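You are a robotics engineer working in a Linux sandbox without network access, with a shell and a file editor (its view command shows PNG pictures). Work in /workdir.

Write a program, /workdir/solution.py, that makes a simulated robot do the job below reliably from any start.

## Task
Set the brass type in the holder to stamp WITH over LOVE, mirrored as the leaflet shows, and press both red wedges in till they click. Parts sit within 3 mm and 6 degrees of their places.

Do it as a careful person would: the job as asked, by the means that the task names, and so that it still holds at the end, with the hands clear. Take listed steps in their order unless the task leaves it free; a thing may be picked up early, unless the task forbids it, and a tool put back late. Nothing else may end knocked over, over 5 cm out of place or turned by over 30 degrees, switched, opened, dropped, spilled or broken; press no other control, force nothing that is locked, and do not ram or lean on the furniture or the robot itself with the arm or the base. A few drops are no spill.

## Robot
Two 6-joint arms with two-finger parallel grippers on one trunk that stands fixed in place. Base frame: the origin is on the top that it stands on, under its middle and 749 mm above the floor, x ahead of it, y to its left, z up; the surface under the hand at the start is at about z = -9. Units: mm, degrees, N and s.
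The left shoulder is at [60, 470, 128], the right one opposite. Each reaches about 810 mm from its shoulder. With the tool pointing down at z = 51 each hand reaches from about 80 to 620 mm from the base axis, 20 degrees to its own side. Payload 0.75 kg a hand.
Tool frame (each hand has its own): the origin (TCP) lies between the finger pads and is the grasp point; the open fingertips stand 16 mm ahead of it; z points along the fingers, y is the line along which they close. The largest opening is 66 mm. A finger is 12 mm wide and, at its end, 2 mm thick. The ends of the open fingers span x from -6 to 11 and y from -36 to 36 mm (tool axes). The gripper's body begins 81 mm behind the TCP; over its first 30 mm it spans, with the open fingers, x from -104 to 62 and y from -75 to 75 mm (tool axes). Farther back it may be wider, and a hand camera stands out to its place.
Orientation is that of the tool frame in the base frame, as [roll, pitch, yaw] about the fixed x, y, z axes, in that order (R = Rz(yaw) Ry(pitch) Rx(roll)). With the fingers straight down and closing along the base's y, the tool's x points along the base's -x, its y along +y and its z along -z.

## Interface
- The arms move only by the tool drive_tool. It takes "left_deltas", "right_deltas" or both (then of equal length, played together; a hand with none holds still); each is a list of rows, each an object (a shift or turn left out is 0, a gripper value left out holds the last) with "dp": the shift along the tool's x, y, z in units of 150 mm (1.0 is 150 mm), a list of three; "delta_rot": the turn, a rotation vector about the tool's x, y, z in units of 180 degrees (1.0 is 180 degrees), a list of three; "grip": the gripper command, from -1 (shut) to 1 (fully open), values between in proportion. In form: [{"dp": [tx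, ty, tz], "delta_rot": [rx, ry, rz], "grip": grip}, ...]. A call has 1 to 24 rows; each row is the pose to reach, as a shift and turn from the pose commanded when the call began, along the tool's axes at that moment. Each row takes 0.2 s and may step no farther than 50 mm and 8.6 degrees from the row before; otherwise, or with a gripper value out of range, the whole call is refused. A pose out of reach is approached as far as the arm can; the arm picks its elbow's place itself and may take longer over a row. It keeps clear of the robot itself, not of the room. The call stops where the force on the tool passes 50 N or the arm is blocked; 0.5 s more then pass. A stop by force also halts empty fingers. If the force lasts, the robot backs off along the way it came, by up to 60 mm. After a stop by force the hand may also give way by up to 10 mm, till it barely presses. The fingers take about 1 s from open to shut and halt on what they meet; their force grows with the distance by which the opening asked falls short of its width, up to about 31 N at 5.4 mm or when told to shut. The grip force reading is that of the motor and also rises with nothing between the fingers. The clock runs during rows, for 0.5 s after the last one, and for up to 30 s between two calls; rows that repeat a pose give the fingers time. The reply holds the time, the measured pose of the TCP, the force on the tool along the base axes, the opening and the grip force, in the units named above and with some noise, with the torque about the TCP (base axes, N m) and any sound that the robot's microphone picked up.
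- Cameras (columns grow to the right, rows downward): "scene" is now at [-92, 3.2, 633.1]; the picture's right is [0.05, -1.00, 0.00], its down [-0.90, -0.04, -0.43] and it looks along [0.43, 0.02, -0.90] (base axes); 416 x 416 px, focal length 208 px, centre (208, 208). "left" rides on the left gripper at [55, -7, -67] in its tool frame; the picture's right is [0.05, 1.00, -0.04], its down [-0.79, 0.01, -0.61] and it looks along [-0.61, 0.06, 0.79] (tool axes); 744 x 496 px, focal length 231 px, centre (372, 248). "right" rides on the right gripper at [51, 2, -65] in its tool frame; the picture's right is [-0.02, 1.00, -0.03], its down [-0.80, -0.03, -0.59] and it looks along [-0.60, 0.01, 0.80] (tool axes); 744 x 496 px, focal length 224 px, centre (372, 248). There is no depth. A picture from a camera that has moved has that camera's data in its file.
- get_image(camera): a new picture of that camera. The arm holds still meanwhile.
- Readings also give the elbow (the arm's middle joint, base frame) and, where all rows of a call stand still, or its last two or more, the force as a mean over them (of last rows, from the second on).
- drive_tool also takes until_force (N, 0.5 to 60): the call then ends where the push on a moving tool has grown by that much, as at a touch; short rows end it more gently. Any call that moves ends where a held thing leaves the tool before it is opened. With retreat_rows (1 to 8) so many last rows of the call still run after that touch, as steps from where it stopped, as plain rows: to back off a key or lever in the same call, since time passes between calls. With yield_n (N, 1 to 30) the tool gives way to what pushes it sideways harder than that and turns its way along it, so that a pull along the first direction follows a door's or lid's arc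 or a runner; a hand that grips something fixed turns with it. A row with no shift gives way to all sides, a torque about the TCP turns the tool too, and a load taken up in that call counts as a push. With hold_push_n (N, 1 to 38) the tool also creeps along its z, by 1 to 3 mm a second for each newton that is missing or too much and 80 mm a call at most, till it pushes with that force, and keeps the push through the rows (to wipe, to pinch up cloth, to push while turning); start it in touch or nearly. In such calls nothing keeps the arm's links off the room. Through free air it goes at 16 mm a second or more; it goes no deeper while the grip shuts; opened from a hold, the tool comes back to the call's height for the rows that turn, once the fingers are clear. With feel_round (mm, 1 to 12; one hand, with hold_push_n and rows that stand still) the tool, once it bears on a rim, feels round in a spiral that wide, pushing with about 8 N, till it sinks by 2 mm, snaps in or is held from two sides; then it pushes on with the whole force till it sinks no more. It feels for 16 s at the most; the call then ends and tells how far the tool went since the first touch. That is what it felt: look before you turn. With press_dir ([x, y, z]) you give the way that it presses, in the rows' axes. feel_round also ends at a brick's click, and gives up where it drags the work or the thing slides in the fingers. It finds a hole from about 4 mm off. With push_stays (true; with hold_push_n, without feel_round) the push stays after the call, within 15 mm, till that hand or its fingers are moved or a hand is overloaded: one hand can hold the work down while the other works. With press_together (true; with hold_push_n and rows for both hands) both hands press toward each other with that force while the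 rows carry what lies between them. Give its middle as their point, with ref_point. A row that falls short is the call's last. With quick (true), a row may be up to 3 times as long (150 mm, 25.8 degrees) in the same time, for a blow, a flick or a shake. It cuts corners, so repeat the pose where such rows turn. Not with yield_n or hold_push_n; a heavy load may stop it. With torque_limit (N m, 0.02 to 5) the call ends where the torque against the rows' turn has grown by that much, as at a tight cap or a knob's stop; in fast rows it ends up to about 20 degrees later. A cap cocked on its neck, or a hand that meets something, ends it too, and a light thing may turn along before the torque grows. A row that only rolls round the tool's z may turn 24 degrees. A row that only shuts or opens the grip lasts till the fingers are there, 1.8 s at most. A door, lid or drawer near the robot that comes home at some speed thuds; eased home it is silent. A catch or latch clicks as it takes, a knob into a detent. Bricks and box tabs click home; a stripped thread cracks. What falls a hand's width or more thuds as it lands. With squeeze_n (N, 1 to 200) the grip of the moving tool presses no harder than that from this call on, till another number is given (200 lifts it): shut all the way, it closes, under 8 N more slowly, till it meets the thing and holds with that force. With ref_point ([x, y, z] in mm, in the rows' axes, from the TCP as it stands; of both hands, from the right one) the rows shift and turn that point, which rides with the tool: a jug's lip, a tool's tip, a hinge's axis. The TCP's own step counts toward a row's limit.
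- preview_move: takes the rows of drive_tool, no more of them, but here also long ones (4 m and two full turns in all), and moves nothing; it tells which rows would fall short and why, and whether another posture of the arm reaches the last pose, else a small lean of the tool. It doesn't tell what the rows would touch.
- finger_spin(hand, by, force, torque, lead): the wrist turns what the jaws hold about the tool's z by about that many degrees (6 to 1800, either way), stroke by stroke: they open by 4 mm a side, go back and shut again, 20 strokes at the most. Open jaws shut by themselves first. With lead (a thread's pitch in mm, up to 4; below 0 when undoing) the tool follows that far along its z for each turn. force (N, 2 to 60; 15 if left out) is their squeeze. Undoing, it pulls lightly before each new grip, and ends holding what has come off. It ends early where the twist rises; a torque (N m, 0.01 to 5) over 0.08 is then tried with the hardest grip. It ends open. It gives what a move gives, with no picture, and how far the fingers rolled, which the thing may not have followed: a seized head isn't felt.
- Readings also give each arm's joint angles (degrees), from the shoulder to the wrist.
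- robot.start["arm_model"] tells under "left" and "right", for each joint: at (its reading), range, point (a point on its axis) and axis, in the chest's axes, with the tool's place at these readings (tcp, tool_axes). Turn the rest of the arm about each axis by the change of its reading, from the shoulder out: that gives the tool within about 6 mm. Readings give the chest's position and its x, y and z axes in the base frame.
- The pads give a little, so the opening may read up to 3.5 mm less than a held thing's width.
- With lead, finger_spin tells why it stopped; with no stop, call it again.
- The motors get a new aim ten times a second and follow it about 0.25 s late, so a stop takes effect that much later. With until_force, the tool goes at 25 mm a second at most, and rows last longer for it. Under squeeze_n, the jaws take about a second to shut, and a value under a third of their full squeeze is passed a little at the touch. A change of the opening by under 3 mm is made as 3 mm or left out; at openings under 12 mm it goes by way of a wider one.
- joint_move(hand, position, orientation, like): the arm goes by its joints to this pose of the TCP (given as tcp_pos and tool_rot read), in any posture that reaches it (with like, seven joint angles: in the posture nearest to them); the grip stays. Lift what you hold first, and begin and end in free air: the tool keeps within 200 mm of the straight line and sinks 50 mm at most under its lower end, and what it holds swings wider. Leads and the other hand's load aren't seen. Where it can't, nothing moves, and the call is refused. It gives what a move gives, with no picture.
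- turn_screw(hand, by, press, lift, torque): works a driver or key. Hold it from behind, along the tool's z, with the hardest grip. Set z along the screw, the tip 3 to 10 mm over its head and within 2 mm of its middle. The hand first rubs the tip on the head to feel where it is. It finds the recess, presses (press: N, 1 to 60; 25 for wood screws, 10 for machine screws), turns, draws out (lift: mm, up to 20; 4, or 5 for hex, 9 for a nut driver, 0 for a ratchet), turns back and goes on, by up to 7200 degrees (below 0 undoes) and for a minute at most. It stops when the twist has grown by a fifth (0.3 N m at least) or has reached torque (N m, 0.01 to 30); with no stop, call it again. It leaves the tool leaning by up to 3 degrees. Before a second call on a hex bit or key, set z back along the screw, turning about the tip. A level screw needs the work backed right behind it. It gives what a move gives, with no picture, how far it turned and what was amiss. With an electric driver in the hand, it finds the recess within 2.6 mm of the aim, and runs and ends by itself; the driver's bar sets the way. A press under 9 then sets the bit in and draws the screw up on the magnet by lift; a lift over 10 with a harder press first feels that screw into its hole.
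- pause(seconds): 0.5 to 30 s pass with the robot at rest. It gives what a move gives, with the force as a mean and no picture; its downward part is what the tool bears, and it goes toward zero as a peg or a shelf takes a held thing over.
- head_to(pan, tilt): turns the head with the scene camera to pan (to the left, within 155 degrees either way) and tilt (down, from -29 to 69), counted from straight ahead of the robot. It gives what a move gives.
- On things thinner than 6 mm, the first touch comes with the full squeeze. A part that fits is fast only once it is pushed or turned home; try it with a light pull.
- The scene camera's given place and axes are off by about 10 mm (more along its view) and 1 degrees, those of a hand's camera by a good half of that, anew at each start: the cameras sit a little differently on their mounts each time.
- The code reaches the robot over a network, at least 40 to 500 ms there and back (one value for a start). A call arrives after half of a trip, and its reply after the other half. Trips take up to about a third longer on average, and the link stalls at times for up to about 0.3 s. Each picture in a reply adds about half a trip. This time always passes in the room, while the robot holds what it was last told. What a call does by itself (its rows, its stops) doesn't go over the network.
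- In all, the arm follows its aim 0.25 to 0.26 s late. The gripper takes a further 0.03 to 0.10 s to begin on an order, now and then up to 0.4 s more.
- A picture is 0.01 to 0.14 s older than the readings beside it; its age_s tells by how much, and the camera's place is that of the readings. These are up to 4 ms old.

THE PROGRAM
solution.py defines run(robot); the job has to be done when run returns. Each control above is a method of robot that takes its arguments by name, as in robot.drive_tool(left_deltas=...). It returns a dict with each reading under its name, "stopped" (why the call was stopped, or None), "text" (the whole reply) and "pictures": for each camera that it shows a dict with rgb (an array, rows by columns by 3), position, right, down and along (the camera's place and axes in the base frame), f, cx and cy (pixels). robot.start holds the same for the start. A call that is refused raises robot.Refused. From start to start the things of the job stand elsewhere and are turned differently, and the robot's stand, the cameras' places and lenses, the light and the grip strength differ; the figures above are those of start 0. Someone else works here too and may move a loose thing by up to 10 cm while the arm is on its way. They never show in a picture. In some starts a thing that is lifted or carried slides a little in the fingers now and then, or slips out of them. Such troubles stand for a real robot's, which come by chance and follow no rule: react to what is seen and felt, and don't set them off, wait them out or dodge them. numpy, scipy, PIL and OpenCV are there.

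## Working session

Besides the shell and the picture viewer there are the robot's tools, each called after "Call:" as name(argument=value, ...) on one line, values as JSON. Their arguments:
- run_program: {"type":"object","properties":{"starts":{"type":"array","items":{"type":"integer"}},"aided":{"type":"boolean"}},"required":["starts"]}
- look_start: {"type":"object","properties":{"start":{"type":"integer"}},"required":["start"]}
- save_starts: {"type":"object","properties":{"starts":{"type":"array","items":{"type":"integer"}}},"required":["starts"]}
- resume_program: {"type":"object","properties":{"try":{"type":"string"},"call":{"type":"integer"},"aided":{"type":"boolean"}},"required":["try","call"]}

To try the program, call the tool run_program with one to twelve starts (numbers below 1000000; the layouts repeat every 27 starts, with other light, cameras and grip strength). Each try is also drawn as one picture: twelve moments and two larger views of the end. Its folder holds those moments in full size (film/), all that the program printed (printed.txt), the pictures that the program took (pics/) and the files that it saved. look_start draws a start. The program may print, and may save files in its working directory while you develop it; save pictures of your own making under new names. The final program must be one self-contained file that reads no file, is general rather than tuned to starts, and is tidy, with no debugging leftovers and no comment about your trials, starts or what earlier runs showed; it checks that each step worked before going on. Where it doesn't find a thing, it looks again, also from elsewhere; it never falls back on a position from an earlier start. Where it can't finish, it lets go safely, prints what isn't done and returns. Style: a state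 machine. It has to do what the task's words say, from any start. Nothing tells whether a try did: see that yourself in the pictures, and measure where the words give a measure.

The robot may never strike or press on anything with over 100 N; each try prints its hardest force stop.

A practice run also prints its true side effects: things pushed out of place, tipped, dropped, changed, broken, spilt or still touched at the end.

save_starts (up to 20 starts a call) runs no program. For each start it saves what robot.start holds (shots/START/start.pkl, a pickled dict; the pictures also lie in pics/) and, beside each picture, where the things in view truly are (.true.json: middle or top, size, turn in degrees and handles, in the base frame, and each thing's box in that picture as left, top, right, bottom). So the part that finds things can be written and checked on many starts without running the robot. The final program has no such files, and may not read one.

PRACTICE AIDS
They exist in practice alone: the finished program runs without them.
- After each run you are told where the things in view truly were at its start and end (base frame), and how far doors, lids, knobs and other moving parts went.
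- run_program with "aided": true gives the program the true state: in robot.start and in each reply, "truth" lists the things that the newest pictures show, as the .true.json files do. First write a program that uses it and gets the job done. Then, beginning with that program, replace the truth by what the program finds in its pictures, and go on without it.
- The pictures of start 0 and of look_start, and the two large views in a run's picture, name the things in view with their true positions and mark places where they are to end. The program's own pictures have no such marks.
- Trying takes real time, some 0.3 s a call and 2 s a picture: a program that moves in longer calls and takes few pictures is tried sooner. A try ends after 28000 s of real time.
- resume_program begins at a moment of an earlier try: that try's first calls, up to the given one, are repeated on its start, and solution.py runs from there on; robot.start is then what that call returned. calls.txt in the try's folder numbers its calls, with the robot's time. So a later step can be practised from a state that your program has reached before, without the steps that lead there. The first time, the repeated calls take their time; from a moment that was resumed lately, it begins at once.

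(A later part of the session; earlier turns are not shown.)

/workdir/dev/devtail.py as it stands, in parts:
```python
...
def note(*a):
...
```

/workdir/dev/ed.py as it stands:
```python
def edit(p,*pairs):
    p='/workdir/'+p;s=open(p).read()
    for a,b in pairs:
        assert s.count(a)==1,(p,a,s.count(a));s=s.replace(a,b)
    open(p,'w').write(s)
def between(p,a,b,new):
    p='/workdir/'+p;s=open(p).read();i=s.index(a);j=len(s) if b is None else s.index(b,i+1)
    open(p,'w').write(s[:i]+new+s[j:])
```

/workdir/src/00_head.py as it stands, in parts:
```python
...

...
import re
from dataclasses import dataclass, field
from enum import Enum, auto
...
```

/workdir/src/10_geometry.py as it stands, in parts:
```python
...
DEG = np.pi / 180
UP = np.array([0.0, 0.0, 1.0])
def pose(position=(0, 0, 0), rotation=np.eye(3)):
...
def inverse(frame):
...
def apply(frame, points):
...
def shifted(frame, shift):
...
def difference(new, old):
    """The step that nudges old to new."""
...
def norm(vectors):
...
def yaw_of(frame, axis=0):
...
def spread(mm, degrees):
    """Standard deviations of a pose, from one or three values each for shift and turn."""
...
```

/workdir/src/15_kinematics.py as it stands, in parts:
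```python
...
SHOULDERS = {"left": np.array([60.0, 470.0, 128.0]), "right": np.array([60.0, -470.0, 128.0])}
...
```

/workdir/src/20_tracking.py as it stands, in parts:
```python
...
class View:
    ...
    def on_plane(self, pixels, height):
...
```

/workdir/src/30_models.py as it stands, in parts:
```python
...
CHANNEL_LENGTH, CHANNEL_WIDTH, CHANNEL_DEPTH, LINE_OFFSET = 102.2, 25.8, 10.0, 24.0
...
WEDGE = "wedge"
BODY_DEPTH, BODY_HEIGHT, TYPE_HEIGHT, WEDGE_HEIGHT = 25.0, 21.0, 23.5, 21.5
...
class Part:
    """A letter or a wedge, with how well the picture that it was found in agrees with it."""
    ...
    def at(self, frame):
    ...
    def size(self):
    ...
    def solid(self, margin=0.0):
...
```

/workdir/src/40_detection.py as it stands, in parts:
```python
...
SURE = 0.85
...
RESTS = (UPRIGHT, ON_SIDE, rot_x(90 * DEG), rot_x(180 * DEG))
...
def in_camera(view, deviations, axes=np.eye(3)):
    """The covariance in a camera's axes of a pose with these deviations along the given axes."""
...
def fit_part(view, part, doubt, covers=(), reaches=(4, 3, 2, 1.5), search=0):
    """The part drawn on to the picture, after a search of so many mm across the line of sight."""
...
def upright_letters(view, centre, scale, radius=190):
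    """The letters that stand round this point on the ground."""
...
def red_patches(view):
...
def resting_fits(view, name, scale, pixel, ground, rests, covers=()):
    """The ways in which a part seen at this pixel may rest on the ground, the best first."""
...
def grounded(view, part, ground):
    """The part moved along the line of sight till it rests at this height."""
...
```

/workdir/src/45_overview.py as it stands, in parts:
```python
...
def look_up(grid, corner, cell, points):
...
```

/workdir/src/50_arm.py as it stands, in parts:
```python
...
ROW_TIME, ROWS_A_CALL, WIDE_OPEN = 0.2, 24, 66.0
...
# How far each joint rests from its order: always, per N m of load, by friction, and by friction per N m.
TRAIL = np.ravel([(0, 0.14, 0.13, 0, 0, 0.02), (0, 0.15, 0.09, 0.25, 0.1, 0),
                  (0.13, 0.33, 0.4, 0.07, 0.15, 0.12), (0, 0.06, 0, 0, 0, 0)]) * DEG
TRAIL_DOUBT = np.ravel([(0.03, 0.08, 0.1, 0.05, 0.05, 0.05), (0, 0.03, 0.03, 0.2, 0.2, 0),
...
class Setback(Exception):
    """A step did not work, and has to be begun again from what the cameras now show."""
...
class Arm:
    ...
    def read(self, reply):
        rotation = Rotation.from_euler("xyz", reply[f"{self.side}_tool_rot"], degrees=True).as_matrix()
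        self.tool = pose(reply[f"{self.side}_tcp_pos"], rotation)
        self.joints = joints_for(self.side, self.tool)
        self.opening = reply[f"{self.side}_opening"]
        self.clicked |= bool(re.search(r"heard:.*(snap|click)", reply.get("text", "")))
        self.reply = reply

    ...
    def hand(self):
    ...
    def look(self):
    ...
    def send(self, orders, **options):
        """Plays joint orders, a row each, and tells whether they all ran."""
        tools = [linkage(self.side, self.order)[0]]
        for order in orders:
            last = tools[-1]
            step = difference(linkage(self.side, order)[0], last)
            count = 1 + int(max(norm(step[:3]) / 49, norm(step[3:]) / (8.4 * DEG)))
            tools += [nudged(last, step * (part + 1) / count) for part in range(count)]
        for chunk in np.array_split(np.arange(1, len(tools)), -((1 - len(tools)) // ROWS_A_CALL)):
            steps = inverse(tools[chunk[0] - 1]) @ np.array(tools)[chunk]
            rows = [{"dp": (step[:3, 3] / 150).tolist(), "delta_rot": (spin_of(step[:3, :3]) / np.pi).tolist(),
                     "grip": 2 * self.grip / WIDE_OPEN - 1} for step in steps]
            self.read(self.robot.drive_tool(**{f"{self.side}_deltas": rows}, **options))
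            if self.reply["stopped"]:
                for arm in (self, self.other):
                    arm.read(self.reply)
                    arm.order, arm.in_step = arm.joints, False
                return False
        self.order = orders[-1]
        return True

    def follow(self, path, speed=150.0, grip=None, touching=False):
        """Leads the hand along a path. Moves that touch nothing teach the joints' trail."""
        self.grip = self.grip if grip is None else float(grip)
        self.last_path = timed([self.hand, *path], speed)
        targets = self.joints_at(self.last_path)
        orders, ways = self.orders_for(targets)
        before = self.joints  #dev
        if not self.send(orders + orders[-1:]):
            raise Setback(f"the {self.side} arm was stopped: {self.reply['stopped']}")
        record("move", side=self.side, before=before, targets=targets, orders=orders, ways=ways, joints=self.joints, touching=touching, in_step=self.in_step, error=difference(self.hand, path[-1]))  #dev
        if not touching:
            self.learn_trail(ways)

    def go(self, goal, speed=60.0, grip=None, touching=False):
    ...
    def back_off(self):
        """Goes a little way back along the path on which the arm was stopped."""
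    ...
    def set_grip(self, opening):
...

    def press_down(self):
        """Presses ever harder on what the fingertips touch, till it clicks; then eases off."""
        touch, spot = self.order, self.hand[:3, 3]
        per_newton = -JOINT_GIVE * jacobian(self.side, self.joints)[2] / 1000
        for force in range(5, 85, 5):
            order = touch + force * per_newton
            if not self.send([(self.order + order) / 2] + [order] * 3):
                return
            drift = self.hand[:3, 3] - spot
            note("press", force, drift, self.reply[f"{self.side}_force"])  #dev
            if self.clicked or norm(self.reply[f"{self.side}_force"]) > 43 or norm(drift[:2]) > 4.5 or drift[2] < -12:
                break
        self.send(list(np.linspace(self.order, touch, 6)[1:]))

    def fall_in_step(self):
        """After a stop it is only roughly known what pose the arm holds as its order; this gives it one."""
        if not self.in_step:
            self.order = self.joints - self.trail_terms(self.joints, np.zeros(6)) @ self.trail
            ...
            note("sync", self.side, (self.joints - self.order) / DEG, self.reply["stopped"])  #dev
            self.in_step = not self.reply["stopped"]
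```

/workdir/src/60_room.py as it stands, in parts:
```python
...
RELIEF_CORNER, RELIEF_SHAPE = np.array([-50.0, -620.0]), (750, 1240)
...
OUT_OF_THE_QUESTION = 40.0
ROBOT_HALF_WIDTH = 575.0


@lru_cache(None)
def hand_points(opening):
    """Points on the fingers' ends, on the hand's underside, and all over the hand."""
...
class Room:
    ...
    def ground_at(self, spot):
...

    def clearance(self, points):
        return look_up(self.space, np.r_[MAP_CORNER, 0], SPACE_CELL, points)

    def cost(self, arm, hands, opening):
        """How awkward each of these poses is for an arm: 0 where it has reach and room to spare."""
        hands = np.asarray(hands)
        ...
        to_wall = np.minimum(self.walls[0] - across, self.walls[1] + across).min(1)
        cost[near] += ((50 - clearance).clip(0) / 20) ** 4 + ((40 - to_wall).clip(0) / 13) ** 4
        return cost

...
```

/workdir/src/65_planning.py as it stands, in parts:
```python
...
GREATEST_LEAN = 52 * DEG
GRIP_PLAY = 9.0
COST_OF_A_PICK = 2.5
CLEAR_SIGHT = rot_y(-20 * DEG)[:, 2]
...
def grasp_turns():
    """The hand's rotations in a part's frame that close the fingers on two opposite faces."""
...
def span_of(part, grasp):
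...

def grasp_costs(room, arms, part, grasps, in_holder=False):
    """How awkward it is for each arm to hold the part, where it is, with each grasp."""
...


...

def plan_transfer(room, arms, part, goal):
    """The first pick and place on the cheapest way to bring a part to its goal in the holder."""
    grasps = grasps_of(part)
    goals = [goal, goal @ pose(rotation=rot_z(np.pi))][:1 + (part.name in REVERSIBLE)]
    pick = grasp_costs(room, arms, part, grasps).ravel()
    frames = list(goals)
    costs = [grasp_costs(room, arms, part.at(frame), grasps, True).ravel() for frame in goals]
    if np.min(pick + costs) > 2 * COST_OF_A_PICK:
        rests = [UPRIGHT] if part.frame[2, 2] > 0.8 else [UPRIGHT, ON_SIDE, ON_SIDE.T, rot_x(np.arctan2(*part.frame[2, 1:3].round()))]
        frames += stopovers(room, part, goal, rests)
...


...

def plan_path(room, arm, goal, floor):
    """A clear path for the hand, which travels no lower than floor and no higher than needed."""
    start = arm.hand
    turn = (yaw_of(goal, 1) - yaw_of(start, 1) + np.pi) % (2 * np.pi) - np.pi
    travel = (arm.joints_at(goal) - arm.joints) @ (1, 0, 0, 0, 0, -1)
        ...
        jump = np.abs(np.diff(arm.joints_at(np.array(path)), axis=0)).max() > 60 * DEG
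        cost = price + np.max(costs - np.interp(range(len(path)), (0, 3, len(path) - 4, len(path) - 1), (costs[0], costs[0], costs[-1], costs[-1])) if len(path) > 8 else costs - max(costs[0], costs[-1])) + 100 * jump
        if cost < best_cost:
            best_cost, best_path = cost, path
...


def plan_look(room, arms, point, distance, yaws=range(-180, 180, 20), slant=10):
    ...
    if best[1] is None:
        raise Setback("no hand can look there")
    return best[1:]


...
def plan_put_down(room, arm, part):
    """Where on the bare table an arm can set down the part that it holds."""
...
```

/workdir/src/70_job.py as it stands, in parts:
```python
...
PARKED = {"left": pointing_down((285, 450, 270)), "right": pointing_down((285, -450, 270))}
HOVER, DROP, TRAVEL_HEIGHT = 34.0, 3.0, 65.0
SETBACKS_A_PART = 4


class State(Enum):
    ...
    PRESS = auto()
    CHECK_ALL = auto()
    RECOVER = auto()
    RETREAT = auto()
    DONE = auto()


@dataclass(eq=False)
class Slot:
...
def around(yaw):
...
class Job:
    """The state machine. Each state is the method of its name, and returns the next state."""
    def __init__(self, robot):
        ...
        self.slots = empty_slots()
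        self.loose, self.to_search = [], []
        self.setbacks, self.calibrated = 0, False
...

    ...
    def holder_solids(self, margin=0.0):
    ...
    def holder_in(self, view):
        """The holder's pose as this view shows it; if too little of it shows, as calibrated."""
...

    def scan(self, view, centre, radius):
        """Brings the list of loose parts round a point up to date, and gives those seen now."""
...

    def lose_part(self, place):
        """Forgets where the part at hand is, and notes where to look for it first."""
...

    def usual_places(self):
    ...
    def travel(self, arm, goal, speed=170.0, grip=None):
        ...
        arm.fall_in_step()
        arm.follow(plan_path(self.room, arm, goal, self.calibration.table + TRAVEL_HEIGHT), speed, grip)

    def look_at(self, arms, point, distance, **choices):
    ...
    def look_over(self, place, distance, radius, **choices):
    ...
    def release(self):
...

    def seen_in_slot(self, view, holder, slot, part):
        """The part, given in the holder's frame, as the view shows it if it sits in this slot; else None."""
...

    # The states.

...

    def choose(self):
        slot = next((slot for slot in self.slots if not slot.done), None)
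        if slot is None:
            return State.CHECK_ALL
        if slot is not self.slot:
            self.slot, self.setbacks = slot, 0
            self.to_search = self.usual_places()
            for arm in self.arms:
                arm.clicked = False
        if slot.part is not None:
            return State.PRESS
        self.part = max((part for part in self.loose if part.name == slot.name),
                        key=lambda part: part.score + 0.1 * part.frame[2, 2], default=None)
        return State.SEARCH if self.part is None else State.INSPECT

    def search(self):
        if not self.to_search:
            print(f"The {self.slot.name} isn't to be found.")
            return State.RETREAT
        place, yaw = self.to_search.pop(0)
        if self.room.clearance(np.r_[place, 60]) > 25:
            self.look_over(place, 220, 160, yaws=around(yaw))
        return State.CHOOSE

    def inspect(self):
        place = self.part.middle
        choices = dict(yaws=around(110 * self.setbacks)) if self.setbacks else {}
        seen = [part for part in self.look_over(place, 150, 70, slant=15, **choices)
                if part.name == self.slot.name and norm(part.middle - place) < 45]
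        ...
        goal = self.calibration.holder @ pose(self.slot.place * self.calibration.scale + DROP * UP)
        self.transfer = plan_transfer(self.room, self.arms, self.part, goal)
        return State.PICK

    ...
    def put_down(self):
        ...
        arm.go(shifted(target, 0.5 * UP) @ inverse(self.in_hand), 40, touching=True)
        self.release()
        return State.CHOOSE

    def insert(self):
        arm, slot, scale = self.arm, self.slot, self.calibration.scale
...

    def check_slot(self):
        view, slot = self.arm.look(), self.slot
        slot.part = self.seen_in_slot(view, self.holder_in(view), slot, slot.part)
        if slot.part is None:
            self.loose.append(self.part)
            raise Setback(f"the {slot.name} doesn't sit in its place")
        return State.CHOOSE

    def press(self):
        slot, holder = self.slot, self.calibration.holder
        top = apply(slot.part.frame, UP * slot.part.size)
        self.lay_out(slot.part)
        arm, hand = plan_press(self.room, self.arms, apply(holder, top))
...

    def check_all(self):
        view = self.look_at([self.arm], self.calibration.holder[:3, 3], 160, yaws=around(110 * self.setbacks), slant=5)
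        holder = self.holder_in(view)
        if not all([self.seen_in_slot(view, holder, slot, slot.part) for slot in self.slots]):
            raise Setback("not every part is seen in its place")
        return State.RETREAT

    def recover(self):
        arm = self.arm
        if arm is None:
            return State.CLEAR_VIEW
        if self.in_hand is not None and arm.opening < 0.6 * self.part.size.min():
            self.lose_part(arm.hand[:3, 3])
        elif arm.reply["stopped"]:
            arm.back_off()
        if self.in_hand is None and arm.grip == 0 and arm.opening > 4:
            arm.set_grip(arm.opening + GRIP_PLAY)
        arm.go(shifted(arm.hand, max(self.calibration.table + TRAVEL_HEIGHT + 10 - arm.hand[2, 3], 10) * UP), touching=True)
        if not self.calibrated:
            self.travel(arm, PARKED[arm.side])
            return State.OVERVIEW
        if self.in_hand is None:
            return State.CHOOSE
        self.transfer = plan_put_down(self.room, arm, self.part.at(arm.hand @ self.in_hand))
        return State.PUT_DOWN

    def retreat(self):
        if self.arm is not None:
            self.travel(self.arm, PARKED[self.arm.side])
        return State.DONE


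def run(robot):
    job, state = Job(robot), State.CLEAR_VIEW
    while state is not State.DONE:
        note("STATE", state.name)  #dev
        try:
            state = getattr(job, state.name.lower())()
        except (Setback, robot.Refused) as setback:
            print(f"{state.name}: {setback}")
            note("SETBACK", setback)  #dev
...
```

View /tmp/m.png

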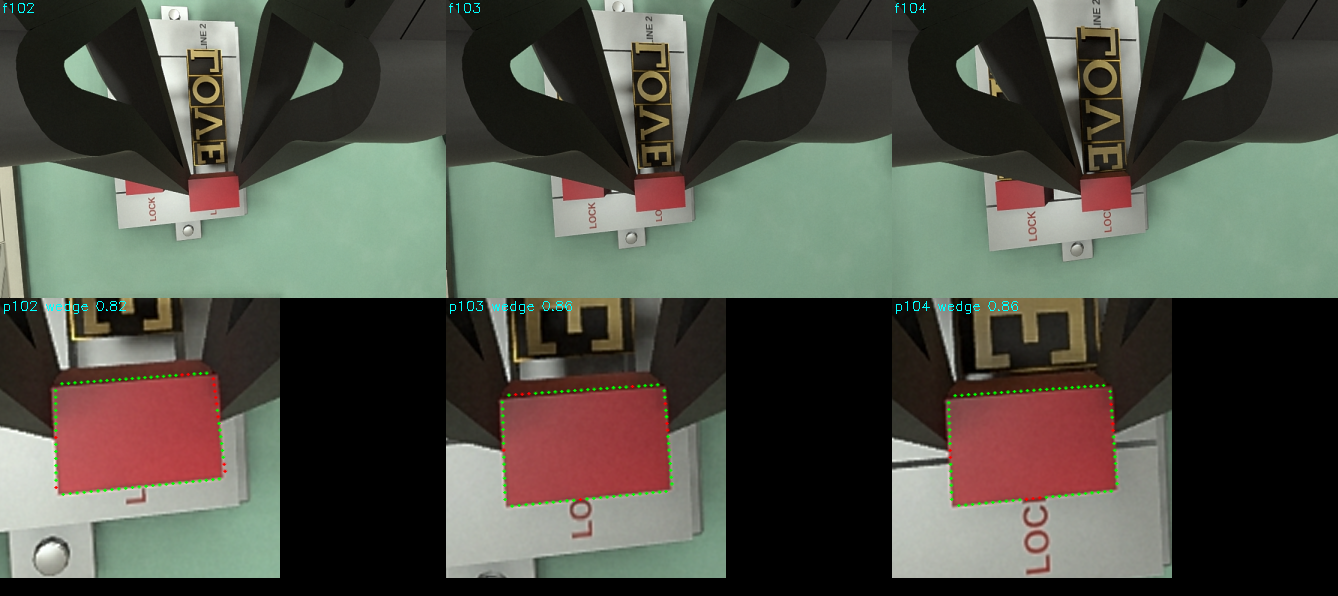

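```bash
cd /workdir/dev && cat > e1.py <<'E'
from ed import *
edit('src/50_arm.py',
("""TRAIL = np.ravel([(0, 0.14, 0.13, 0, 0, 0.02), (0, 0.15, 0.09, 0.25, 0.1, 0),
                  (0.13, 0.33, 0.4, 0.07, 0.15, 0.12), (0, 0.06, 0, 0, 0, 0)]) * DEG""",
"""TRAIL = np.ravel([(0, 0.06, 0.08, 0, 0, 0.02), (0, 0.155, 0.105, 0.25, 0.1, 0),
                  (0.13, 0.36, 0.4, 0.1, 0.19, 0.11), (0, 0.05, 0, 0, 0, 0)]) * DEG"""),
("""        self.clicked |= bool(re.search(r"heard:.*(snap|click)", reply.get("text", "")))
""","""        text = reply.get("text", "")
        self.clicked |= bool(re.search(r"heard:.*(snap|click)", text))
        self.stopped = reply.get("stopped") or ("out of reach" if "out of reach" in text else None)
"""),
("""            if self.reply["stopped"]:
                for""","""            if self.stopped:
                for"""),
("""{self.reply['stopped']}""","{self.stopped}"),
("""self.in_step = not self.reply["stopped"]""","self.in_step = not self.stopped"))

edit('src/60_room.py',
("""ROBOT_HALF_WIDTH = 575.0
""","""ROBOT_HALF_WIDTH = 575.0

# The robot keeps this point of its hand so far from a drum round the foot of its arm.
GUARDED_POINT, GUARD_GAP, GUARD_DRUM = np.array([-10.0, 0.0, -63.0, 1.0]), 58.0, 100.0
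"""),
("""        cost[near] += ((50 - clearance).clip(0) / 20) ** 4 + ((40 - to_wall).clip(0) / 13) ** 4
""","""        guarded = hands @ GUARDED_POINT
        beyond = np.c_[norm(guarded[:, :2] - SHOULDERS[arm.side][:2]), guarded[:, 2]] - GUARD_DRUM
        to_guard = norm(beyond.clip(0)) - GUARD_GAP
        for gap, wanted, give in ((clearance, 50, 20), (to_wall, 40, 13), (to_guard, 30, 14)):
            cost[near] += ((wanted - gap).clip(0) / give) ** 4
"""))

between('src/65_planning.py','def grasp_costs','@dataclass','''def grasp_costs(room, arms, part, grasps, along=None):
    """How awkward it is for each arm to get to the part, where it is, and away with each grasp.
    In the holder, along is the way to the letters that are already set."""
    hands = part.frame @ grasps
    lean = np.arccos(np.clip(-hands[:, 2, 2], -1, 1))
    across = np.abs(grasps[:, 1, 1]) > 0.9
    camera_low = (-hands[:, 2, 0]).clip(0)
    if along is None:
        prices = 0.7 * (lean / GREATEST_LEAN) ** 2 + 0.3 * camera_low + 1.5 * ~across
    else:
        over_neighbour = (-hands[:, :3, 2] @ along - (part.size[0] - 12) / 30).clip(0)
        prices = np.where(across, 3 * (lean / GREATEST_LEAN) ** 2 + 3 * camera_low + 20 * over_neighbour, np.inf)
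    possible = (lean < GREATEST_LEAN) & (np.abs(hands[:, 2, 1]) < 0.6) & np.isfinite(prices)
    costs = np.full((len(arms), len(grasps)), np.inf)
    spans = span_of(part, grasps).round()
    for span in np.unique(spans[possible]):
        chosen = possible & (spans == span)
        stages = np.r_[hands[chosen], hands[chosen] @ pose(-HOVER * UP), pose((TRAVEL_HEIGHT - 12) * UP) @ hands[chosen]]
        costs[:, chosen] = [room.cost(arm, stages, span + GRIP_PLAY).reshape(3, -1).max(0) for arm in arms]
    return np.where(costs + prices < OUT_OF_THE_QUESTION, costs + prices, np.inf)


''')
edit('src/65_planning.py',
("GRIP_PLAY = 9.0\n","GRIP_PLAY, HOVER, TRAVEL_HEIGHT = 9.0, 34.0, 65.0\n"),
('''def plan_transfer(room, arms, part, goal):
    """The first pick and place on the cheapest way to bring a part to its goal in the holder."""''',
'''def plan_transfer(room, arms, part, goal, failed):
    """The first pick and place on the cheapest way to bring a part to its goal in the holder.
    Grasps like those of failed transfers count as dearer."""'''),
('''    pick = grasp_costs(room, arms, part, grasps).ravel()
''','''    pick = grasp_costs(room, arms, part, grasps)
    for transfer in failed:
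        pick[arms.index(transfer.arm)] += 1.5 * (np.sum(grasp_turns() * transfer.grasp[:3, :3], (1, 2)) > 2.9)
    pick = pick.ravel()
'''),
("grasps, True).ravel()","grasps, goal[:3, 0]).ravel()"),
('''def plan_path(room, arm, goal, floor):
    """A clear path for the hand, which travels no lower than floor and no higher than needed."""
    start = arm.hand
''','''def plan_path(room, arm, goal):
    """A clear path for the hand, which travels over the low things and no higher than needed."""
    start, floor = arm.hand, room.table + TRAVEL_HEIGHT
'''))
between('src/65_planning.py','        cost = price + np.max(costs - np.interp','        if cost < best_cost','''        cost = price + np.max(costs - np.linspace(costs[0], costs[-1], len(path))) + 100 * jump
''')

edit('src/70_job.py',
("HOVER, DROP, TRAVEL_HEIGHT = 34.0, 3.0, 65.0\nSETBACKS_A_PART = 4\n","DROP = 3.0\nSETBACKS_A_PART = 8\n"),
("    CHECK_ALL = auto()\n    RECOVER = auto()\n","    CHECK_ALL = auto()\n    RECOVER = auto()\n    LET_GO = auto()\n"),
("self.loose, self.to_search = [], []","self.loose, self.to_search, self.failed = [], [], []"),
("plan_path(self.room, arm, goal, self.calibration.table + TRAVEL_HEIGHT)","plan_path(self.room, arm, goal)"),
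("self.part, goal)\n        return State.PICK","self.part, goal, self.failed)\n        return State.PICK"),
("""        self.release()
        self.loose.remove(self.part)
        slot.part = Part(slot.name, seat, scale)
""","""        self.release()
        self.part.frame = holder @ seat
"""))
between('src/70_job.py','    def scan(','    def lose_part','''    def grounds_at(self, spot):
        """The heights at which a part may rest near this spot."""
        holder, scale = self.calibration.holder, self.calibration.scale
        grounds = [self.room.ground_at(spot)]
        if self.on_holder(spot):
            grounds += [holder[2, 3] + height * scale for height in (0, CHANNEL_DEPTH, TYPE_HEIGHT)]
        return grounds

    def on_holder(self, spot):
        return np.all(np.abs(apply(inverse(self.calibration.holder), spot)[:2]) < (100, 70))

    def scan(self, view, centre, radius):
        """Brings the list of loose parts round a point up to date, and gives those seen now."""
        scale = self.calibration.scale
        found = upright_letters(view, centre, scale, radius + 20)
        for patch in red_patches(view):
            spot = view.on_plane(patch.mean(0), centre[2] + 12)
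            if norm(spot[:2] - centre[:2]) < radius:
                covers = [solid.at(inverse(view.pose)) for solid in self.holder_solids(0.3) if self.on_holder(spot)]
                wedge = max((resting_fits(view, WEDGE, scale, patch.mean(0), ground, RESTS, covers)[0]
                             for ground in self.grounds_at(spot)), key=lambda each: each.score)
                found += [wedge] * int(wedge.score > 0.7)
        seen = []
        for part in found:
            note("found", part.name, part.score, part.middle, part.ground, part.frame[:3, 2], yaw_of(part.frame) / DEG)  #dev
            part = grounded(view, part, min(self.grounds_at(part.middle), key=lambda ground: abs(ground - part.ground)))
            known = [old for old in self.parts() if norm(old.middle - part.middle) < 15]
            if all(old in self.loose and part.score > min(old.score, SURE) - 0.05 for old in known):
                self.loose = [old for old in self.loose if old not in known] + [part]
                seen.append(part)
        return seen

''')
between('src/70_job.py','    def seen_in_slot','    # The states','''    def views_of_holder(self):
        """Views from one side after another, each with the holder's pose as it shows it."""
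        for yaw in (0, 120, -120):
            view = self.look_at(self.arms, self.calibration.holder[:3, 3], 150, yaws=around(yaw), slant=5)
            yield view, self.holder_in(view)

    def seen_in_slot(self, view, holder, slot, part):
        """A part as the view shows it if it sits in this slot, else None; both in the holder's frame."""
        expected = part.at(holder @ part.frame)
        covers = self.covers(view, expected.middle, slot.part or self.part)
        seen = fit_part(view, expected, in_camera(view, spread(2, 2)), covers, search=3)
        height, tilt = seen.frame[2, 3] - holder[2, 3], norm(difference(seen.frame, expected.frame)[3:])
        position = apply(inverse(holder), grounded(view, seen, holder[2, 3]).middle) - UP * part.size / 2
        off = position - slot.place * part.scale
        note("SET", seen.name, seen.score, off, height, tilt / DEG)  #dev
        least_score, most_height, most_tilt = (0.55, 8, 10 * DEG) if slot.name == WEDGE else (0.75, 3.5, 5 * DEG)
        if seen.score < least_score or norm(off[:2]) > 3.5 or height > most_height or tilt > most_tilt:
            return None
        return seen.at(pose(position, part.frame[:3, :3]))

''')
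between('src/70_job.py','    def choose','    def inspect','''    def choose(self):
        open_slots = [slot for slot in self.slots if not slot.done]
        if not open_slots:
            return State.CHECK_ALL
        slot, self.transfer = open_slots[0], None
        if slot is not self.slot:
            self.slot, self.setbacks, self.failed = slot, 0, []
            self.to_search = self.usual_places()
            for arm in self.arms:
                arm.clicked = False
        if slot.part is not None:
            return State.PRESS
        parts = [part for part in self.loose if part.name == slot.name]
        if len(parts) < sum(each.name == slot.name for each in open_slots) and self.to_search:
            return State.SEARCH
        if not parts:
            print(f"The {slot.name} isn't to be found.")
            return State.RETREAT
        self.part = max(parts, key=lambda part: part.score + 0.1 * part.frame[2, 2] + self.on_holder(part.middle))
        return State.INSPECT

    def search(self):
        place, yaw = self.to_search.pop(0)
        with suppress(NoView):
            self.look_over(place, 220, 160, yaws=around(yaw))
        return State.CHOOSE

''')
between('src/70_job.py','    def check_slot','    def press','''    def check_slot(self):
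        view, slot, part = self.arm.look(), self.slot, self.part
        seated = part.at(pose(slot.place * part.scale, np.round(self.calibration.holder[:3, :3].T @ part.frame[:3, :3])))
        for view, holder in itertools.chain([(view, self.holder_in(view))], self.views_of_holder()):
            slot.part = self.seen_in_slot(view, holder, slot, seated)
            if slot.part is not None:
                self.loose.remove(part)
                return State.CHOOSE
        self.lose_part(part.middle)
        raise Setback(f"the {slot.name} doesn't sit in its place")

''')
between('src/70_job.py','    def check_all',None,'''    def check_all(self):
        unseen = self.slots
        for view, holder in self.views_of_holder():
            unseen = [slot for slot in unseen if self.seen_in_slot(view, holder, slot, slot.part) is None]
            if not unseen:
                break
        for slot in unseen:
            slot.part = None
        return State.RETREAT

    def recover(self):
        arm = self.arm
        if arm is None:
            return State.CLEAR_VIEW if self.setbacks < SETBACKS_A_PART else State.DONE
        if self.transfer is not None:
            self.failed.append(self.transfer)
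        if self.in_hand is not None and arm.opening < 0.6 * self.part.size.min():
            self.lose_part(arm.hand[:3, 3])
        elif arm.stopped:
            arm.back_off()
        if self.in_hand is None and arm.grip == 0 and arm.opening > 4:
            arm.set_grip(arm.opening + GRIP_PLAY)
        arm.go(shifted(arm.hand, max(self.calibration.table + TRAVEL_HEIGHT - arm.hand[2, 3], 10) * UP), touching=True)
        if self.in_hand is not None:
            self.transfer = plan_put_down(self.room, arm, self.part.at(arm.hand @ self.in_hand))
            return State.PUT_DOWN if self.setbacks < SETBACKS_A_PART else State.LET_GO
        if self.setbacks >= SETBACKS_A_PART:
            return State.RETREAT
        if not self.calibrated:
            self.travel(arm, PARKED[arm.side])
            return State.OVERVIEW
        return State.CHOOSE

    def let_go(self):
        """Sets the part down on whatever lies under it."""
        part = self.part.at(self.arm.hand @ self.in_hand)
        self.arm.go(shifted(self.arm.hand, (self.room.height_at(part.middle) - part.ground) * UP), 40, touching=True)
        self.release()
        return State.RETREAT

    def retreat(self):
        if self.arm is not None:
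            self.travel(self.arm, PARKED[self.arm.side], grip=WIDE_OPEN)
        return State.DONE


def run(robot):
    job, state = Job(robot), State.CLEAR_VIEW
    while state is not State.DONE:
        note("STATE", state.name)  #dev
        try:
            state = getattr(job, state.name.lower())()
        except (Setback, robot.Refused) as setback:
            print(f"{state.name}: {setback}")
            note("SETBACK", setback)  #dev
            job.setbacks += 1
            state = State.RECOVER if job.setbacks < SETBACKS_A_PART + 4 else State.DONE
    for slot in job.slots:
        if not slot.done:
            print(f"Not done: the {slot.name} of line {slot.line}.")
''')
edit('src/00_head.py',("from dataclasses","from contextlib import suppress\nfrom dataclasses"))
edit('src/65_planning.py',('raise Setback("no hand can look there")','raise NoView("no hand can look there")'),
("@lru_cache(None)\ndef grasp_turns",'class NoView(Setback):\n    """No hand can bring its camera over a place."""\n\n\n@lru_cache(None)\ndef grasp_turns'))
edit('src/60_room.py',("    def clearance(",'''    def height_at(self, spot):
        return look_up(self.coarse, RELIEF_CORNER, 1, spot[:2])

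    def clearance('''))
E
python3 e1.py && cd .. && python3 build.py dev
cat > dev/verdict.py <<'E'
# judges aided runs from the truth in log.pkl, and lists the setbacks
import pickle,sys,re,glob,numpy as np,os
for run in sorted(sum([glob.glob(f'/workdir/runs/{a}*') for a in sys.argv[1:]],[]),key=lambda r:(r.split('_')[0],int(r.split('start')[1]))):
    if not os.path.exists(run+'/notes.txt'): print(run,'no notes');continue
    N=open(run+'/notes.txt').read().splitlines();P=open(run+'/printed.txt').read()
    snaps=sum('snap' in l for l in N if 'REPLY' in l)
    pf=[re.findall(r'[-\d.]+',N[i+1])[-1] for i,l in enumerate(N) if 'REPLY' in l and 'snap' in l and 'press' in N[i+1]]
    print(os.path.basename(run),'OK ' if 'Not done' not in P and 'CRASH' not in P else 'FAIL',N[-1],'snaps',snaps,pf,'picks',sum('STATE PICK' in l for l in N),'search',sum('STATE SEARCH' in l for l in N))
    for l in N:
        if 'SETBACK' in l or 'CRASH' in l or ('REPLY' in l and 'snap' not in l and 'left the tool' not in l): print('    ',l[:170])
E
```

```text
1845 lines
```

Call:
run_program(starts=[4,5,6,7,8,9], aided=true)

```text
start 4: the program ran to its end; ended at 695 s after 363 calls; force stops 0; side effects: none; picture: runs/018_start4/film.png
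truly, at the start (base frame, mm): letter w type middle [260.0, 260.0, 9.0], turned 56.0 degrees; letter i type middle [349.0, -247.0, 9.0], turned 72.0 degrees; letter t type middle [251.0, -204.0, 9.0], turned 76.0 degrees; letter h type middle [149.0, 327.0, 9.0], turned -121.0 degrees; letter l type middle [213.0, 163.0, 9.0], turned -73.0 degrees; letter o type middle [252.0, -281.0, 9.0], turned 161.0 degrees; letter v type middle [256.0, -327.0, 9.0], turned 112.0 degrees; letter e type middle [324.0, -341.0, 9.0], turned -13.0 degrees; locking wedge middle [366.0, -2.0, 0.0], turned -34.0 degrees; locking wedge middle [254.0, 319.0, 8.0], turned 156.0 degrees; letter n type middle [296.0, 201.0, 9.0], turned -78.0 degrees; letter f type middle [338.0, -194.0, 8.0], turned -86.0 degrees; type setting leaflet middle [542.0, 73.0, 129.0], turned -87.0 degrees; wooden type tray middle [296.0, -269.0, -3.0], turned -86.0 degrees; wooden type tray middle [236.0, 262.0, -3.0], turned -78.0 degrees; letter a type middle [190.0, 252.0, 9.0], turned -78.0 degrees
truly, at the end (base frame, mm): letter w type middle [301.0, -24.0, 16.0], turned -87.0 degrees; letter i type middle [300.0, -3.0, 16.0], turned 93.0 degrees; letter t type middle [299.0, 14.0, 16.0], turned -87.0 degrees; letter h type middle [298.0, 36.0, 16.0], turned 93.0 degrees; letter l type middle [253.0, -32.0, 16.0], turned -87.0 degrees; letter o type middle [252.0, -11.0, 16.0], turned -87.0 degrees; letter v type middle [250.0, 13.0, 16.0], turned -87.0 degrees; letter e type middle [249.0, 35.0, 16.0], turned -87.0 degrees; locking wedge middle [249.0, 53.0, 15.0], turned 94.0 degrees; locking wedge middle [297.0, 56.0, 15.0], turned 94.0 degrees; wooden type tray middle [296.0, -269.0, -3.0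], turned -86.0 degrees; wooden type tray middle [236.0, 262.0, -3.0], turned -78.0 degrees; letter a type middle [190.0, 252.0, 9.0], turned -78.0 degrees; letter f type middle [338.0, -194.0, 8.0], turned -86.0 degrees; framed proof middle [556.0, -312.0, 43.0], turned -117.0 degrees
INSERT: the T caught on something on its way in
PICK: the left arm was stopped: stopped in row 8 (left hand): the held thing left the tool; the commanded pose is now the measured one
[363 p129 695s] cpu 28.9

start 5: the program ran to its end; ended at 774 s after 404 calls; force stops 0; side effects: none; picture: runs/018_start5/film.png
truly, at the start (base frame, mm): letter w type middle [317.0, 311.0, 10.0], turned 3.0 degrees; letter i type middle [293.0, -279.0, 10.0], turned 29.0 degrees; letter t type middle [179.0, 346.0, 10.0], turned 150.0 degrees; letter h type middle [220.0, -179.0, 10.0], turned -172.0 degrees; letter l type middle [334.0, 364.0, 10.0], turned -49.0 degrees; letter o type middle [212.0, -317.0, 10.0], turned -45.0 degrees; letter v type middle [288.0, 447.0, 10.0], turned -9.0 degrees; letter e type middle [230.0, -246.0, 10.0], turned -143.0 degrees; locking wedge middle [375.0, -31.0, 1.0], turned -122.0 degrees; locking wedge middle [283.0, -325.0, 9.0], turned 69.0 degrees; letter a type middle [238.0, 384.0, 8.0], turned -134.0 degrees; wooden type tray middle [270.0, 354.0, -3.0], turned -134.0 degrees; letter n type middle [253.0, 272.0, 9.0], turned -134.0 degrees; glue remover bottle middle [527.0, 449.0, 105.0], turned 45.0 degrees; framed proof middle [581.0, -312.0, 41.0], turned -60.0 degrees; wooden type tray middle [266.0, -267.0, -3.0], turned -95.0 degrees
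truly, at the end (base frame, mm): letter w type middle [308.0, -14.0, 18.0], turned -90.0 degrees; letter i type middle [308.0, 9.0, 18.0], turned -90.0 degrees; letter t type middle [308.0, 26.0, 18.0], turned -90.0 degrees; letter h type middle [308.0, 49.0, 18.0], turned -90.0 degrees; letter l type middle [257.0, -19.0, 18.0], turned -90.0 degrees; letter o type middle [257.0, 3.0, 18.0], turned 90.0 degrees; letter v type middle [257.0, 28.0, 18.0], turned -90.0 degrees; letter e type middle [257.0, 51.0, 18.0], turned -91.0 degrees; locking wedge middle [257.0, 71.0, 17.0], turned 89.0 degrees; locking wedge middle [309.0, 71.0, 17.0], turned 89.0 degrees; letter a type middle [238.0, 384.0, 8.0], turned -134.0 degrees; wooden type tray middle [270.0, 354.0, -3.0], turned -134.0 degrees; glue remover bottle middle [527.0, 449.0, 105.0], turned 45.0 degrees; letter n type middle [253.0, 272.0, 9.0], turned -134.0 degrees; wooden type tray middle [266.0, -267.0, -3.0], turned -95.0 degrees; letter f type middle [316.0, -200.0, 10.0], turned -95.0 degrees
PICK: the right arm was stopped: stopped in row 8 (right hand): the held thing left the tool; the commanded pose is now the measured one
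PICK: the right arm was stopped: stopped in row 7 (right hand): the held thing left the tool; the commanded pose is now the measured one
INSERT: the wedge caught on something on its way in
INSPECT: the wedge isn't seen clearly
[404 p135 774s] cpu 31.4

start 6: the program ran to its end; ended at 690 s after 361 calls; force stops 0; side effects: none; picture: runs/018_start6/film.png
truly, at the start (base frame, mm): letter w type middle [278.0, 350.0, 13.0], turned 123.0 degrees; letter i type middle [289.0, -234.0, 13.0], turned -97.0 degrees; letter t type middle [204.0, -236.0, 13.0], turned 46.0 degrees; letter h type middle [201.0, -152.0, 13.0], turned 6.0 degrees; letter l type middle [190.0, -329.0, 13.0], turned 112.0 degrees; letter o type middle [291.0, 408.0, 13.0], turned 109.0 degrees; letter v type middle [222.0, 425.0, 13.0], turned 30.0 degrees; letter e type middle [187.0, 293.0, 13.0], turned 57.0 degrees; locking wedge middle [364.0, 71.0, 5.0], turned 180.0 degrees; locking wedge middle [264.0, -350.0, 12.0], turned -107.0 degrees; glue bottle middle [449.0, -221.0, 84.0], turned -164.0 degrees; letter f type middle [281.0, -176.0, 13.0], turned -92.0 degrees; type setting leaflet middle [515.0, 126.0, 131.0], turned -82.0 degrees; letter n type middle [285.0, 274.0, 14.0], turned -96.0 degrees; wooden type tray middle [236.0, -252.0, 2.0], turned -92.0 degrees; letter a type middle [208.0, 361.0, 13.0], turned -96.0 degrees
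truly, at the end (base frame, mm): letter w type middle [316.0, 17.0, 20.0], turned -87.0 degrees; letter i type middle [314.0, 37.0, 20.0], turned 93.0 degrees; letter t type middle [314.0, 52.0, 20.0], turned -87.0 degrees; letter h type middle [313.0, 73.0, 20.0], turned -87.0 degrees; letter l type middle [270.0, 10.0, 20.0], turned -87.0 degrees; letter o type middle [270.0, 29.0, 20.0], turned -87.0 degrees; letter v type middle [269.0, 52.0, 20.0], turned -87.0 degrees; letter e type middle [267.0, 72.0, 20.0], turned -87.0 degrees; locking wedge middle [266.0, 90.0, 19.0], turned 94.0 degrees; locking wedge middle [312.0, 92.0, 19.0], turned 91.0 degrees; glue bottle middle [401.0, -381.0, 84.0], turned -150.0 degrees; glue remover bottle middle [458.0, 518.0, 110.0], turned 118.0 degrees; letter a type middle [208.0, 361.0, 13.0], turned -96.0 degrees; wooden type tray middle [251.0, 356.0, 2.0], turned -96.0 degrees; letter n type middle [285.0, 274.0, 14.0], turned -96.0 degrees; wooden type tray middle [236.0, -252.0, 2.0], turned -92.0 degrees
[361 p127 690s] cpu 30.8

start 7: the program ran to its end; ended at 578 s after 250 calls; force stops 0; side effects: none; picture: runs/018_start7/film.png
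truly, at the start (base frame, mm): letter w type middle [343.0, 272.0, 13.0], turned 125.0 degrees; letter i type middle [325.0, -295.0, 13.0], turned -10.0 degrees; letter t type middle [364.0, 344.0, 13.0], turned -11.0 degrees; letter h type middle [230.0, -209.0, 13.0], turned -71.0 degrees; letter l type middle [256.0, 217.0, 13.0], turned 165.0 degrees; letter o type middle [253.0, -266.0, 13.0], turned -166.0 degrees; letter v type middle [237.0, -342.0, 13.0], turned 29.0 degrees; letter e type middle [294.0, 355.0, 13.0], turned -32.0 degrees; locking wedge middle [359.0, -82.0, 4.0], turned -125.0 degrees; locking wedge middle [346.0, -351.0, 12.0], turned -69.0 degrees; letter f type middle [324.0, -199.0, 12.0], turned -88.0 degrees; type setting leaflet middle [550.0, -4.0, 121.0], turned -97.0 degrees; letter n type middle [361.0, 192.0, 11.0], turned -95.0 degrees; letter a type middle [275.0, 276.0, 12.0], turned -95.0 degrees; wooden type tray middle [281.0, -278.0, 0.0], turned -88.0 degrees; wooden type tray middle [321.0, 272.0, 0.0], turned -95.0 degrees
truly, at the end (base frame, mm): letter w type middle [308.0, -32.0, 20.0], turned -96.0 degrees; letter t type middle [312.0, 8.0, 20.0], turned -96.0 degrees; letter h type middle [288.0, -65.0, 31.0], turned -68.0 degrees; letter l type middle [256.0, 217.0, 13.0], turned 165.0 degrees; letter o type middle [253.0, -266.0, 13.0], turned -166.0 degrees; letter v type middle [237.0, -342.0, 13.0], turned 29.0 degrees; letter e type middle [294.0, 355.0, 13.0], turned -32.0 degrees; locking wedge middle [359.0, -82.0, 4.0], turned -125.0 degrees; locking wedge middle [346.0, -351.0, 12.0], turned -69.0 degrees; letter a type middle [275.0, 276.0, 12.0], turned -95.0 degrees; wooden type tray middle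 [281.0, -278.0, 0.0], turned -88.0 degrees; wooden type tray middle [321.0, 272.0, 0.0], turned -95.0 degrees; framed proof middle [522.0, -437.0, 47.0], turned -146.0 degrees; letter f type middle [324.0, -199.0, 12.0], turned -88.0 degrees; letter n type middle [361.0, 192.0, 11.0], turned -95.0 degrees
INSERT: the right arm was stopped: stopped in row 16 (right hand): the held thing left the tool; the commanded pose is now the measured one
The H isn't to be found.
Not done: the H of line 1.
Not done: the wedge of line 1.
Not done: the L of line 2.
Not done: the O of line 2.
Not done: the V of line 2.
Not done: the E of line 2.
Not done: the wedge of line 2.
[250 p84 578s] cpu 35.4

start 8: the program ran to its end; ended at 633 s after 315 calls; force stops 0; side effects: none; picture: runs/018_start8/film.png
truly, at the start (base frame, mm): letter w type middle [255.0, 245.0, 12.0], turned 119.0 degrees; letter i type middle [304.0, -259.0, 12.0], turned 46.0 degrees; letter t type middle [254.0, -131.0, 12.0], turned -98.0 degrees; letter h type middle [205.0, 168.0, 12.0], turned -88.0 degrees; letter l type middle [227.0, -231.0, 12.0], turned 26.0 degrees; letter o type middle [206.0, 314.0, 12.0], turned 95.0 degrees; letter v type middle [207.0, -296.0, 12.0], turned 167.0 degrees; letter e type middle [289.0, -329.0, 12.0], turned -80.0 degrees; locking wedge middle [375.0, -34.0, 3.0], turned 174.0 degrees; locking wedge middle [283.0, 338.0, 11.0], turned 64.0 degrees; type setting leaflet middle [551.0, 27.0, 131.0], turned -96.0 degrees; letter n type middle [287.0, 189.0, 11.0], turned -82.0 degrees; letter f type middle [340.0, -166.0, 12.0], turned -102.0 degrees; wooden type tray middle [283.0, -229.0, -1.0], turned -102.0 degrees; wooden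 type tray middle [236.0, 257.0, -1.0], turned -82.0 degrees; letter a type middle [194.0, 251.0, 12.0], turned -82.0 degrees
truly, at the end (base frame, mm): letter w type middle [310.0, -28.0, 19.0], turned -97.0 degrees; letter i type middle [313.0, -6.0, 19.0], turned 83.0 degrees; letter t type middle [315.0, 11.0, 19.0], turned -97.0 degrees; letter h type middle [318.0, 33.0, 19.0], turned -97.0 degrees; letter l type middle [260.0, -28.0, 19.0], turned -97.0 degrees; letter o type middle [262.0, -6.0, 19.0], turned -97.0 degrees; letter v type middle [265.0, 19.0, 19.0], turned -97.0 degrees; letter e type middle [268.0, 41.0, 19.0], turned -97.0 degrees; locking wedge middle [271.0, 60.0, 19.0], turned 83.0 degrees; locking wedge middle [320.0, 54.0, 19.0], turned 83.0 degrees; glue remover bottle middle [445.0, 456.0, 107.0], turned -31.0 degrees; glue bottle middle [463.0, -445.0, 81.0], turned 137.0 degrees; wooden type tray middle [236.0, 257.0, -1.0], turned -82.0 degrees; letter a type middle [194.0, 251.0, 12.0], turned -82.0 degrees; framed proof middle [501.0, -335.0, 43.0], turned -61.0 degrees; wooden type tray middle [283.0, -229.0, -1.0], turned -102.0 degrees
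[315 p113 633s] cpu 25.4

start 9: the program ran to its end; ended at 669 s after 339 calls; force stops 0; side effects: none; picture: runs/018_start9/film.png
truly, at the start (base frame, mm): letter w type middle [426.0, 351.0, 9.0], turned -172.0 degrees; letter i type middle [266.0, -262.0, 9.0], turned 131.0 degrees; letter t type middle [333.0, 259.0, 9.0], turned -137.0 degrees; letter h type middle [367.0, 450.0, 9.0], turned -14.0 degrees; letter l type middle [268.0, -317.0, 9.0], turned -179.0 degrees; letter o type middle [182.0, -309.0, 9.0], turned 18.0 degrees; letter v type middle [185.0, -179.0, 9.0], turned -56.0 degrees; letter e type middle [169.0, -260.0, 9.0], turned 167.0 degrees; locking wedge middle [149.0, 192.0, 1.0], turned -56.0 degrees; locking wedge middle [447.0, 421.0, 8.0], turned -39.0 degrees; letter f type middle [282.0, -163.0, 10.0], turned -92.0 degrees; letter n type middle [448.0, 264.0, 10.0], turned -95.0 degrees; letter a type middle [363.0, 352.0, 9.0], turned -95.0 degrees; wooden type tray middle [409.0, 348.0, -2.0], turned -95.0 degrees; wooden type tray middle [233.0, -242.0, -2.0], turned -92.0 degrees; type setting leaflet middle [607.0, 65.0, 127.0], turned -94.0 degrees
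truly, at the end (base frame, mm): letter w type middle [370.0, 11.0, 15.0], turned -95.0 degrees; letter i type middle [372.0, 31.0, 15.0], turned -95.0 degrees; letter t type middle [373.0, 46.0, 15.0], turned -95.0 degrees; letter h type middle [375.0, 66.0, 15.0], turned -95.0 degrees; letter l type middle [325.0, 10.0, 15.0], turned -95.0 degrees; letter o type middle [326.0, 29.0, 15.0], turned -95.0 degrees; letter v type middle [328.0, 52.0, 15.0], turned -95.0 degrees; letter e type middle [330.0, 72.0, 15.0], turned -95.0 degrees; locking wedge middle [331.0, 89.0, 15.0], turned 83.0 degrees; locking wedge middle [376.0, 85.0, 15.0], turned -95.0 degrees; letter a type middle [363.0, 352.0, 9.0], turned -95.0 degrees; wooden type tray middle [409.0, 348.0, -2.0], turned -95.0 degrees; wooden type tray middle [233.0, -242.0, -2.0], turned -92.0 degrees; letter f type middle [282.0, -163.0, 10.0], turned -92.0 degrees
INSPECT: the wedge isn't seen clearly
[339 p120 669s] cpu 26.1
```

```bash
cd /workdir && python3 dev/verdict.py 018
```

```text
018_start4 OK  [363 p129 695s] cpu 28.9 snaps 2 ['15.2', '24.6'] picks 13 search 3
     [108 p42 224s] SETBACK the T caught on something on its way in
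     [151 p56 308s] SETBACK the left arm was stopped: stopped in row 8 (left hand): the held thing left the tool; the commanded pose is now the measured one
018_start5 OK  [404 p135 774s] cpu 31.4 snaps 2 ['25.6', '27.3'] picks 14 search 3
     [76 p27 164s] SETBACK the right arm was stopped: stopped in row 8 (right hand): the held thing left the tool; the commanded pose is now the measured one
     [144 p50 283s] SETBACK the right arm was stopped: stopped in row 7 (right hand): the held thing left the tool; the commanded pose is now the measured one
     [194 p68 379s] SETBACK the wedge caught on something on its way in
     [340 p116 637s] SETBACK the wedge isn't seen clearly
018_start6 OK  [361 p127 690s] cpu 30.8 snaps 2 ['19.9', '26.3'] picks 12 search 5
018_start7 FAIL [250 p84 578s] cpu 35.4 snaps 0 [] picks 4 search 38
     [132 p46 265s] SETBACK the right arm was stopped: stopped in row 16 (right hand): the held thing left the tool; the commanded pose is now the measured one
018_start8 OK  [315 p113 633s] cpu 25.4 snaps 2 ['10.9', '11.6'] picks 11 search 0
018_start9 OK  [339 p120 669s] cpu 26.1 snaps 2 ['15.8', '13.1'] picks 12 search 0
     [287 p103 561s] SETBACK the wedge isn't seen clearly
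```

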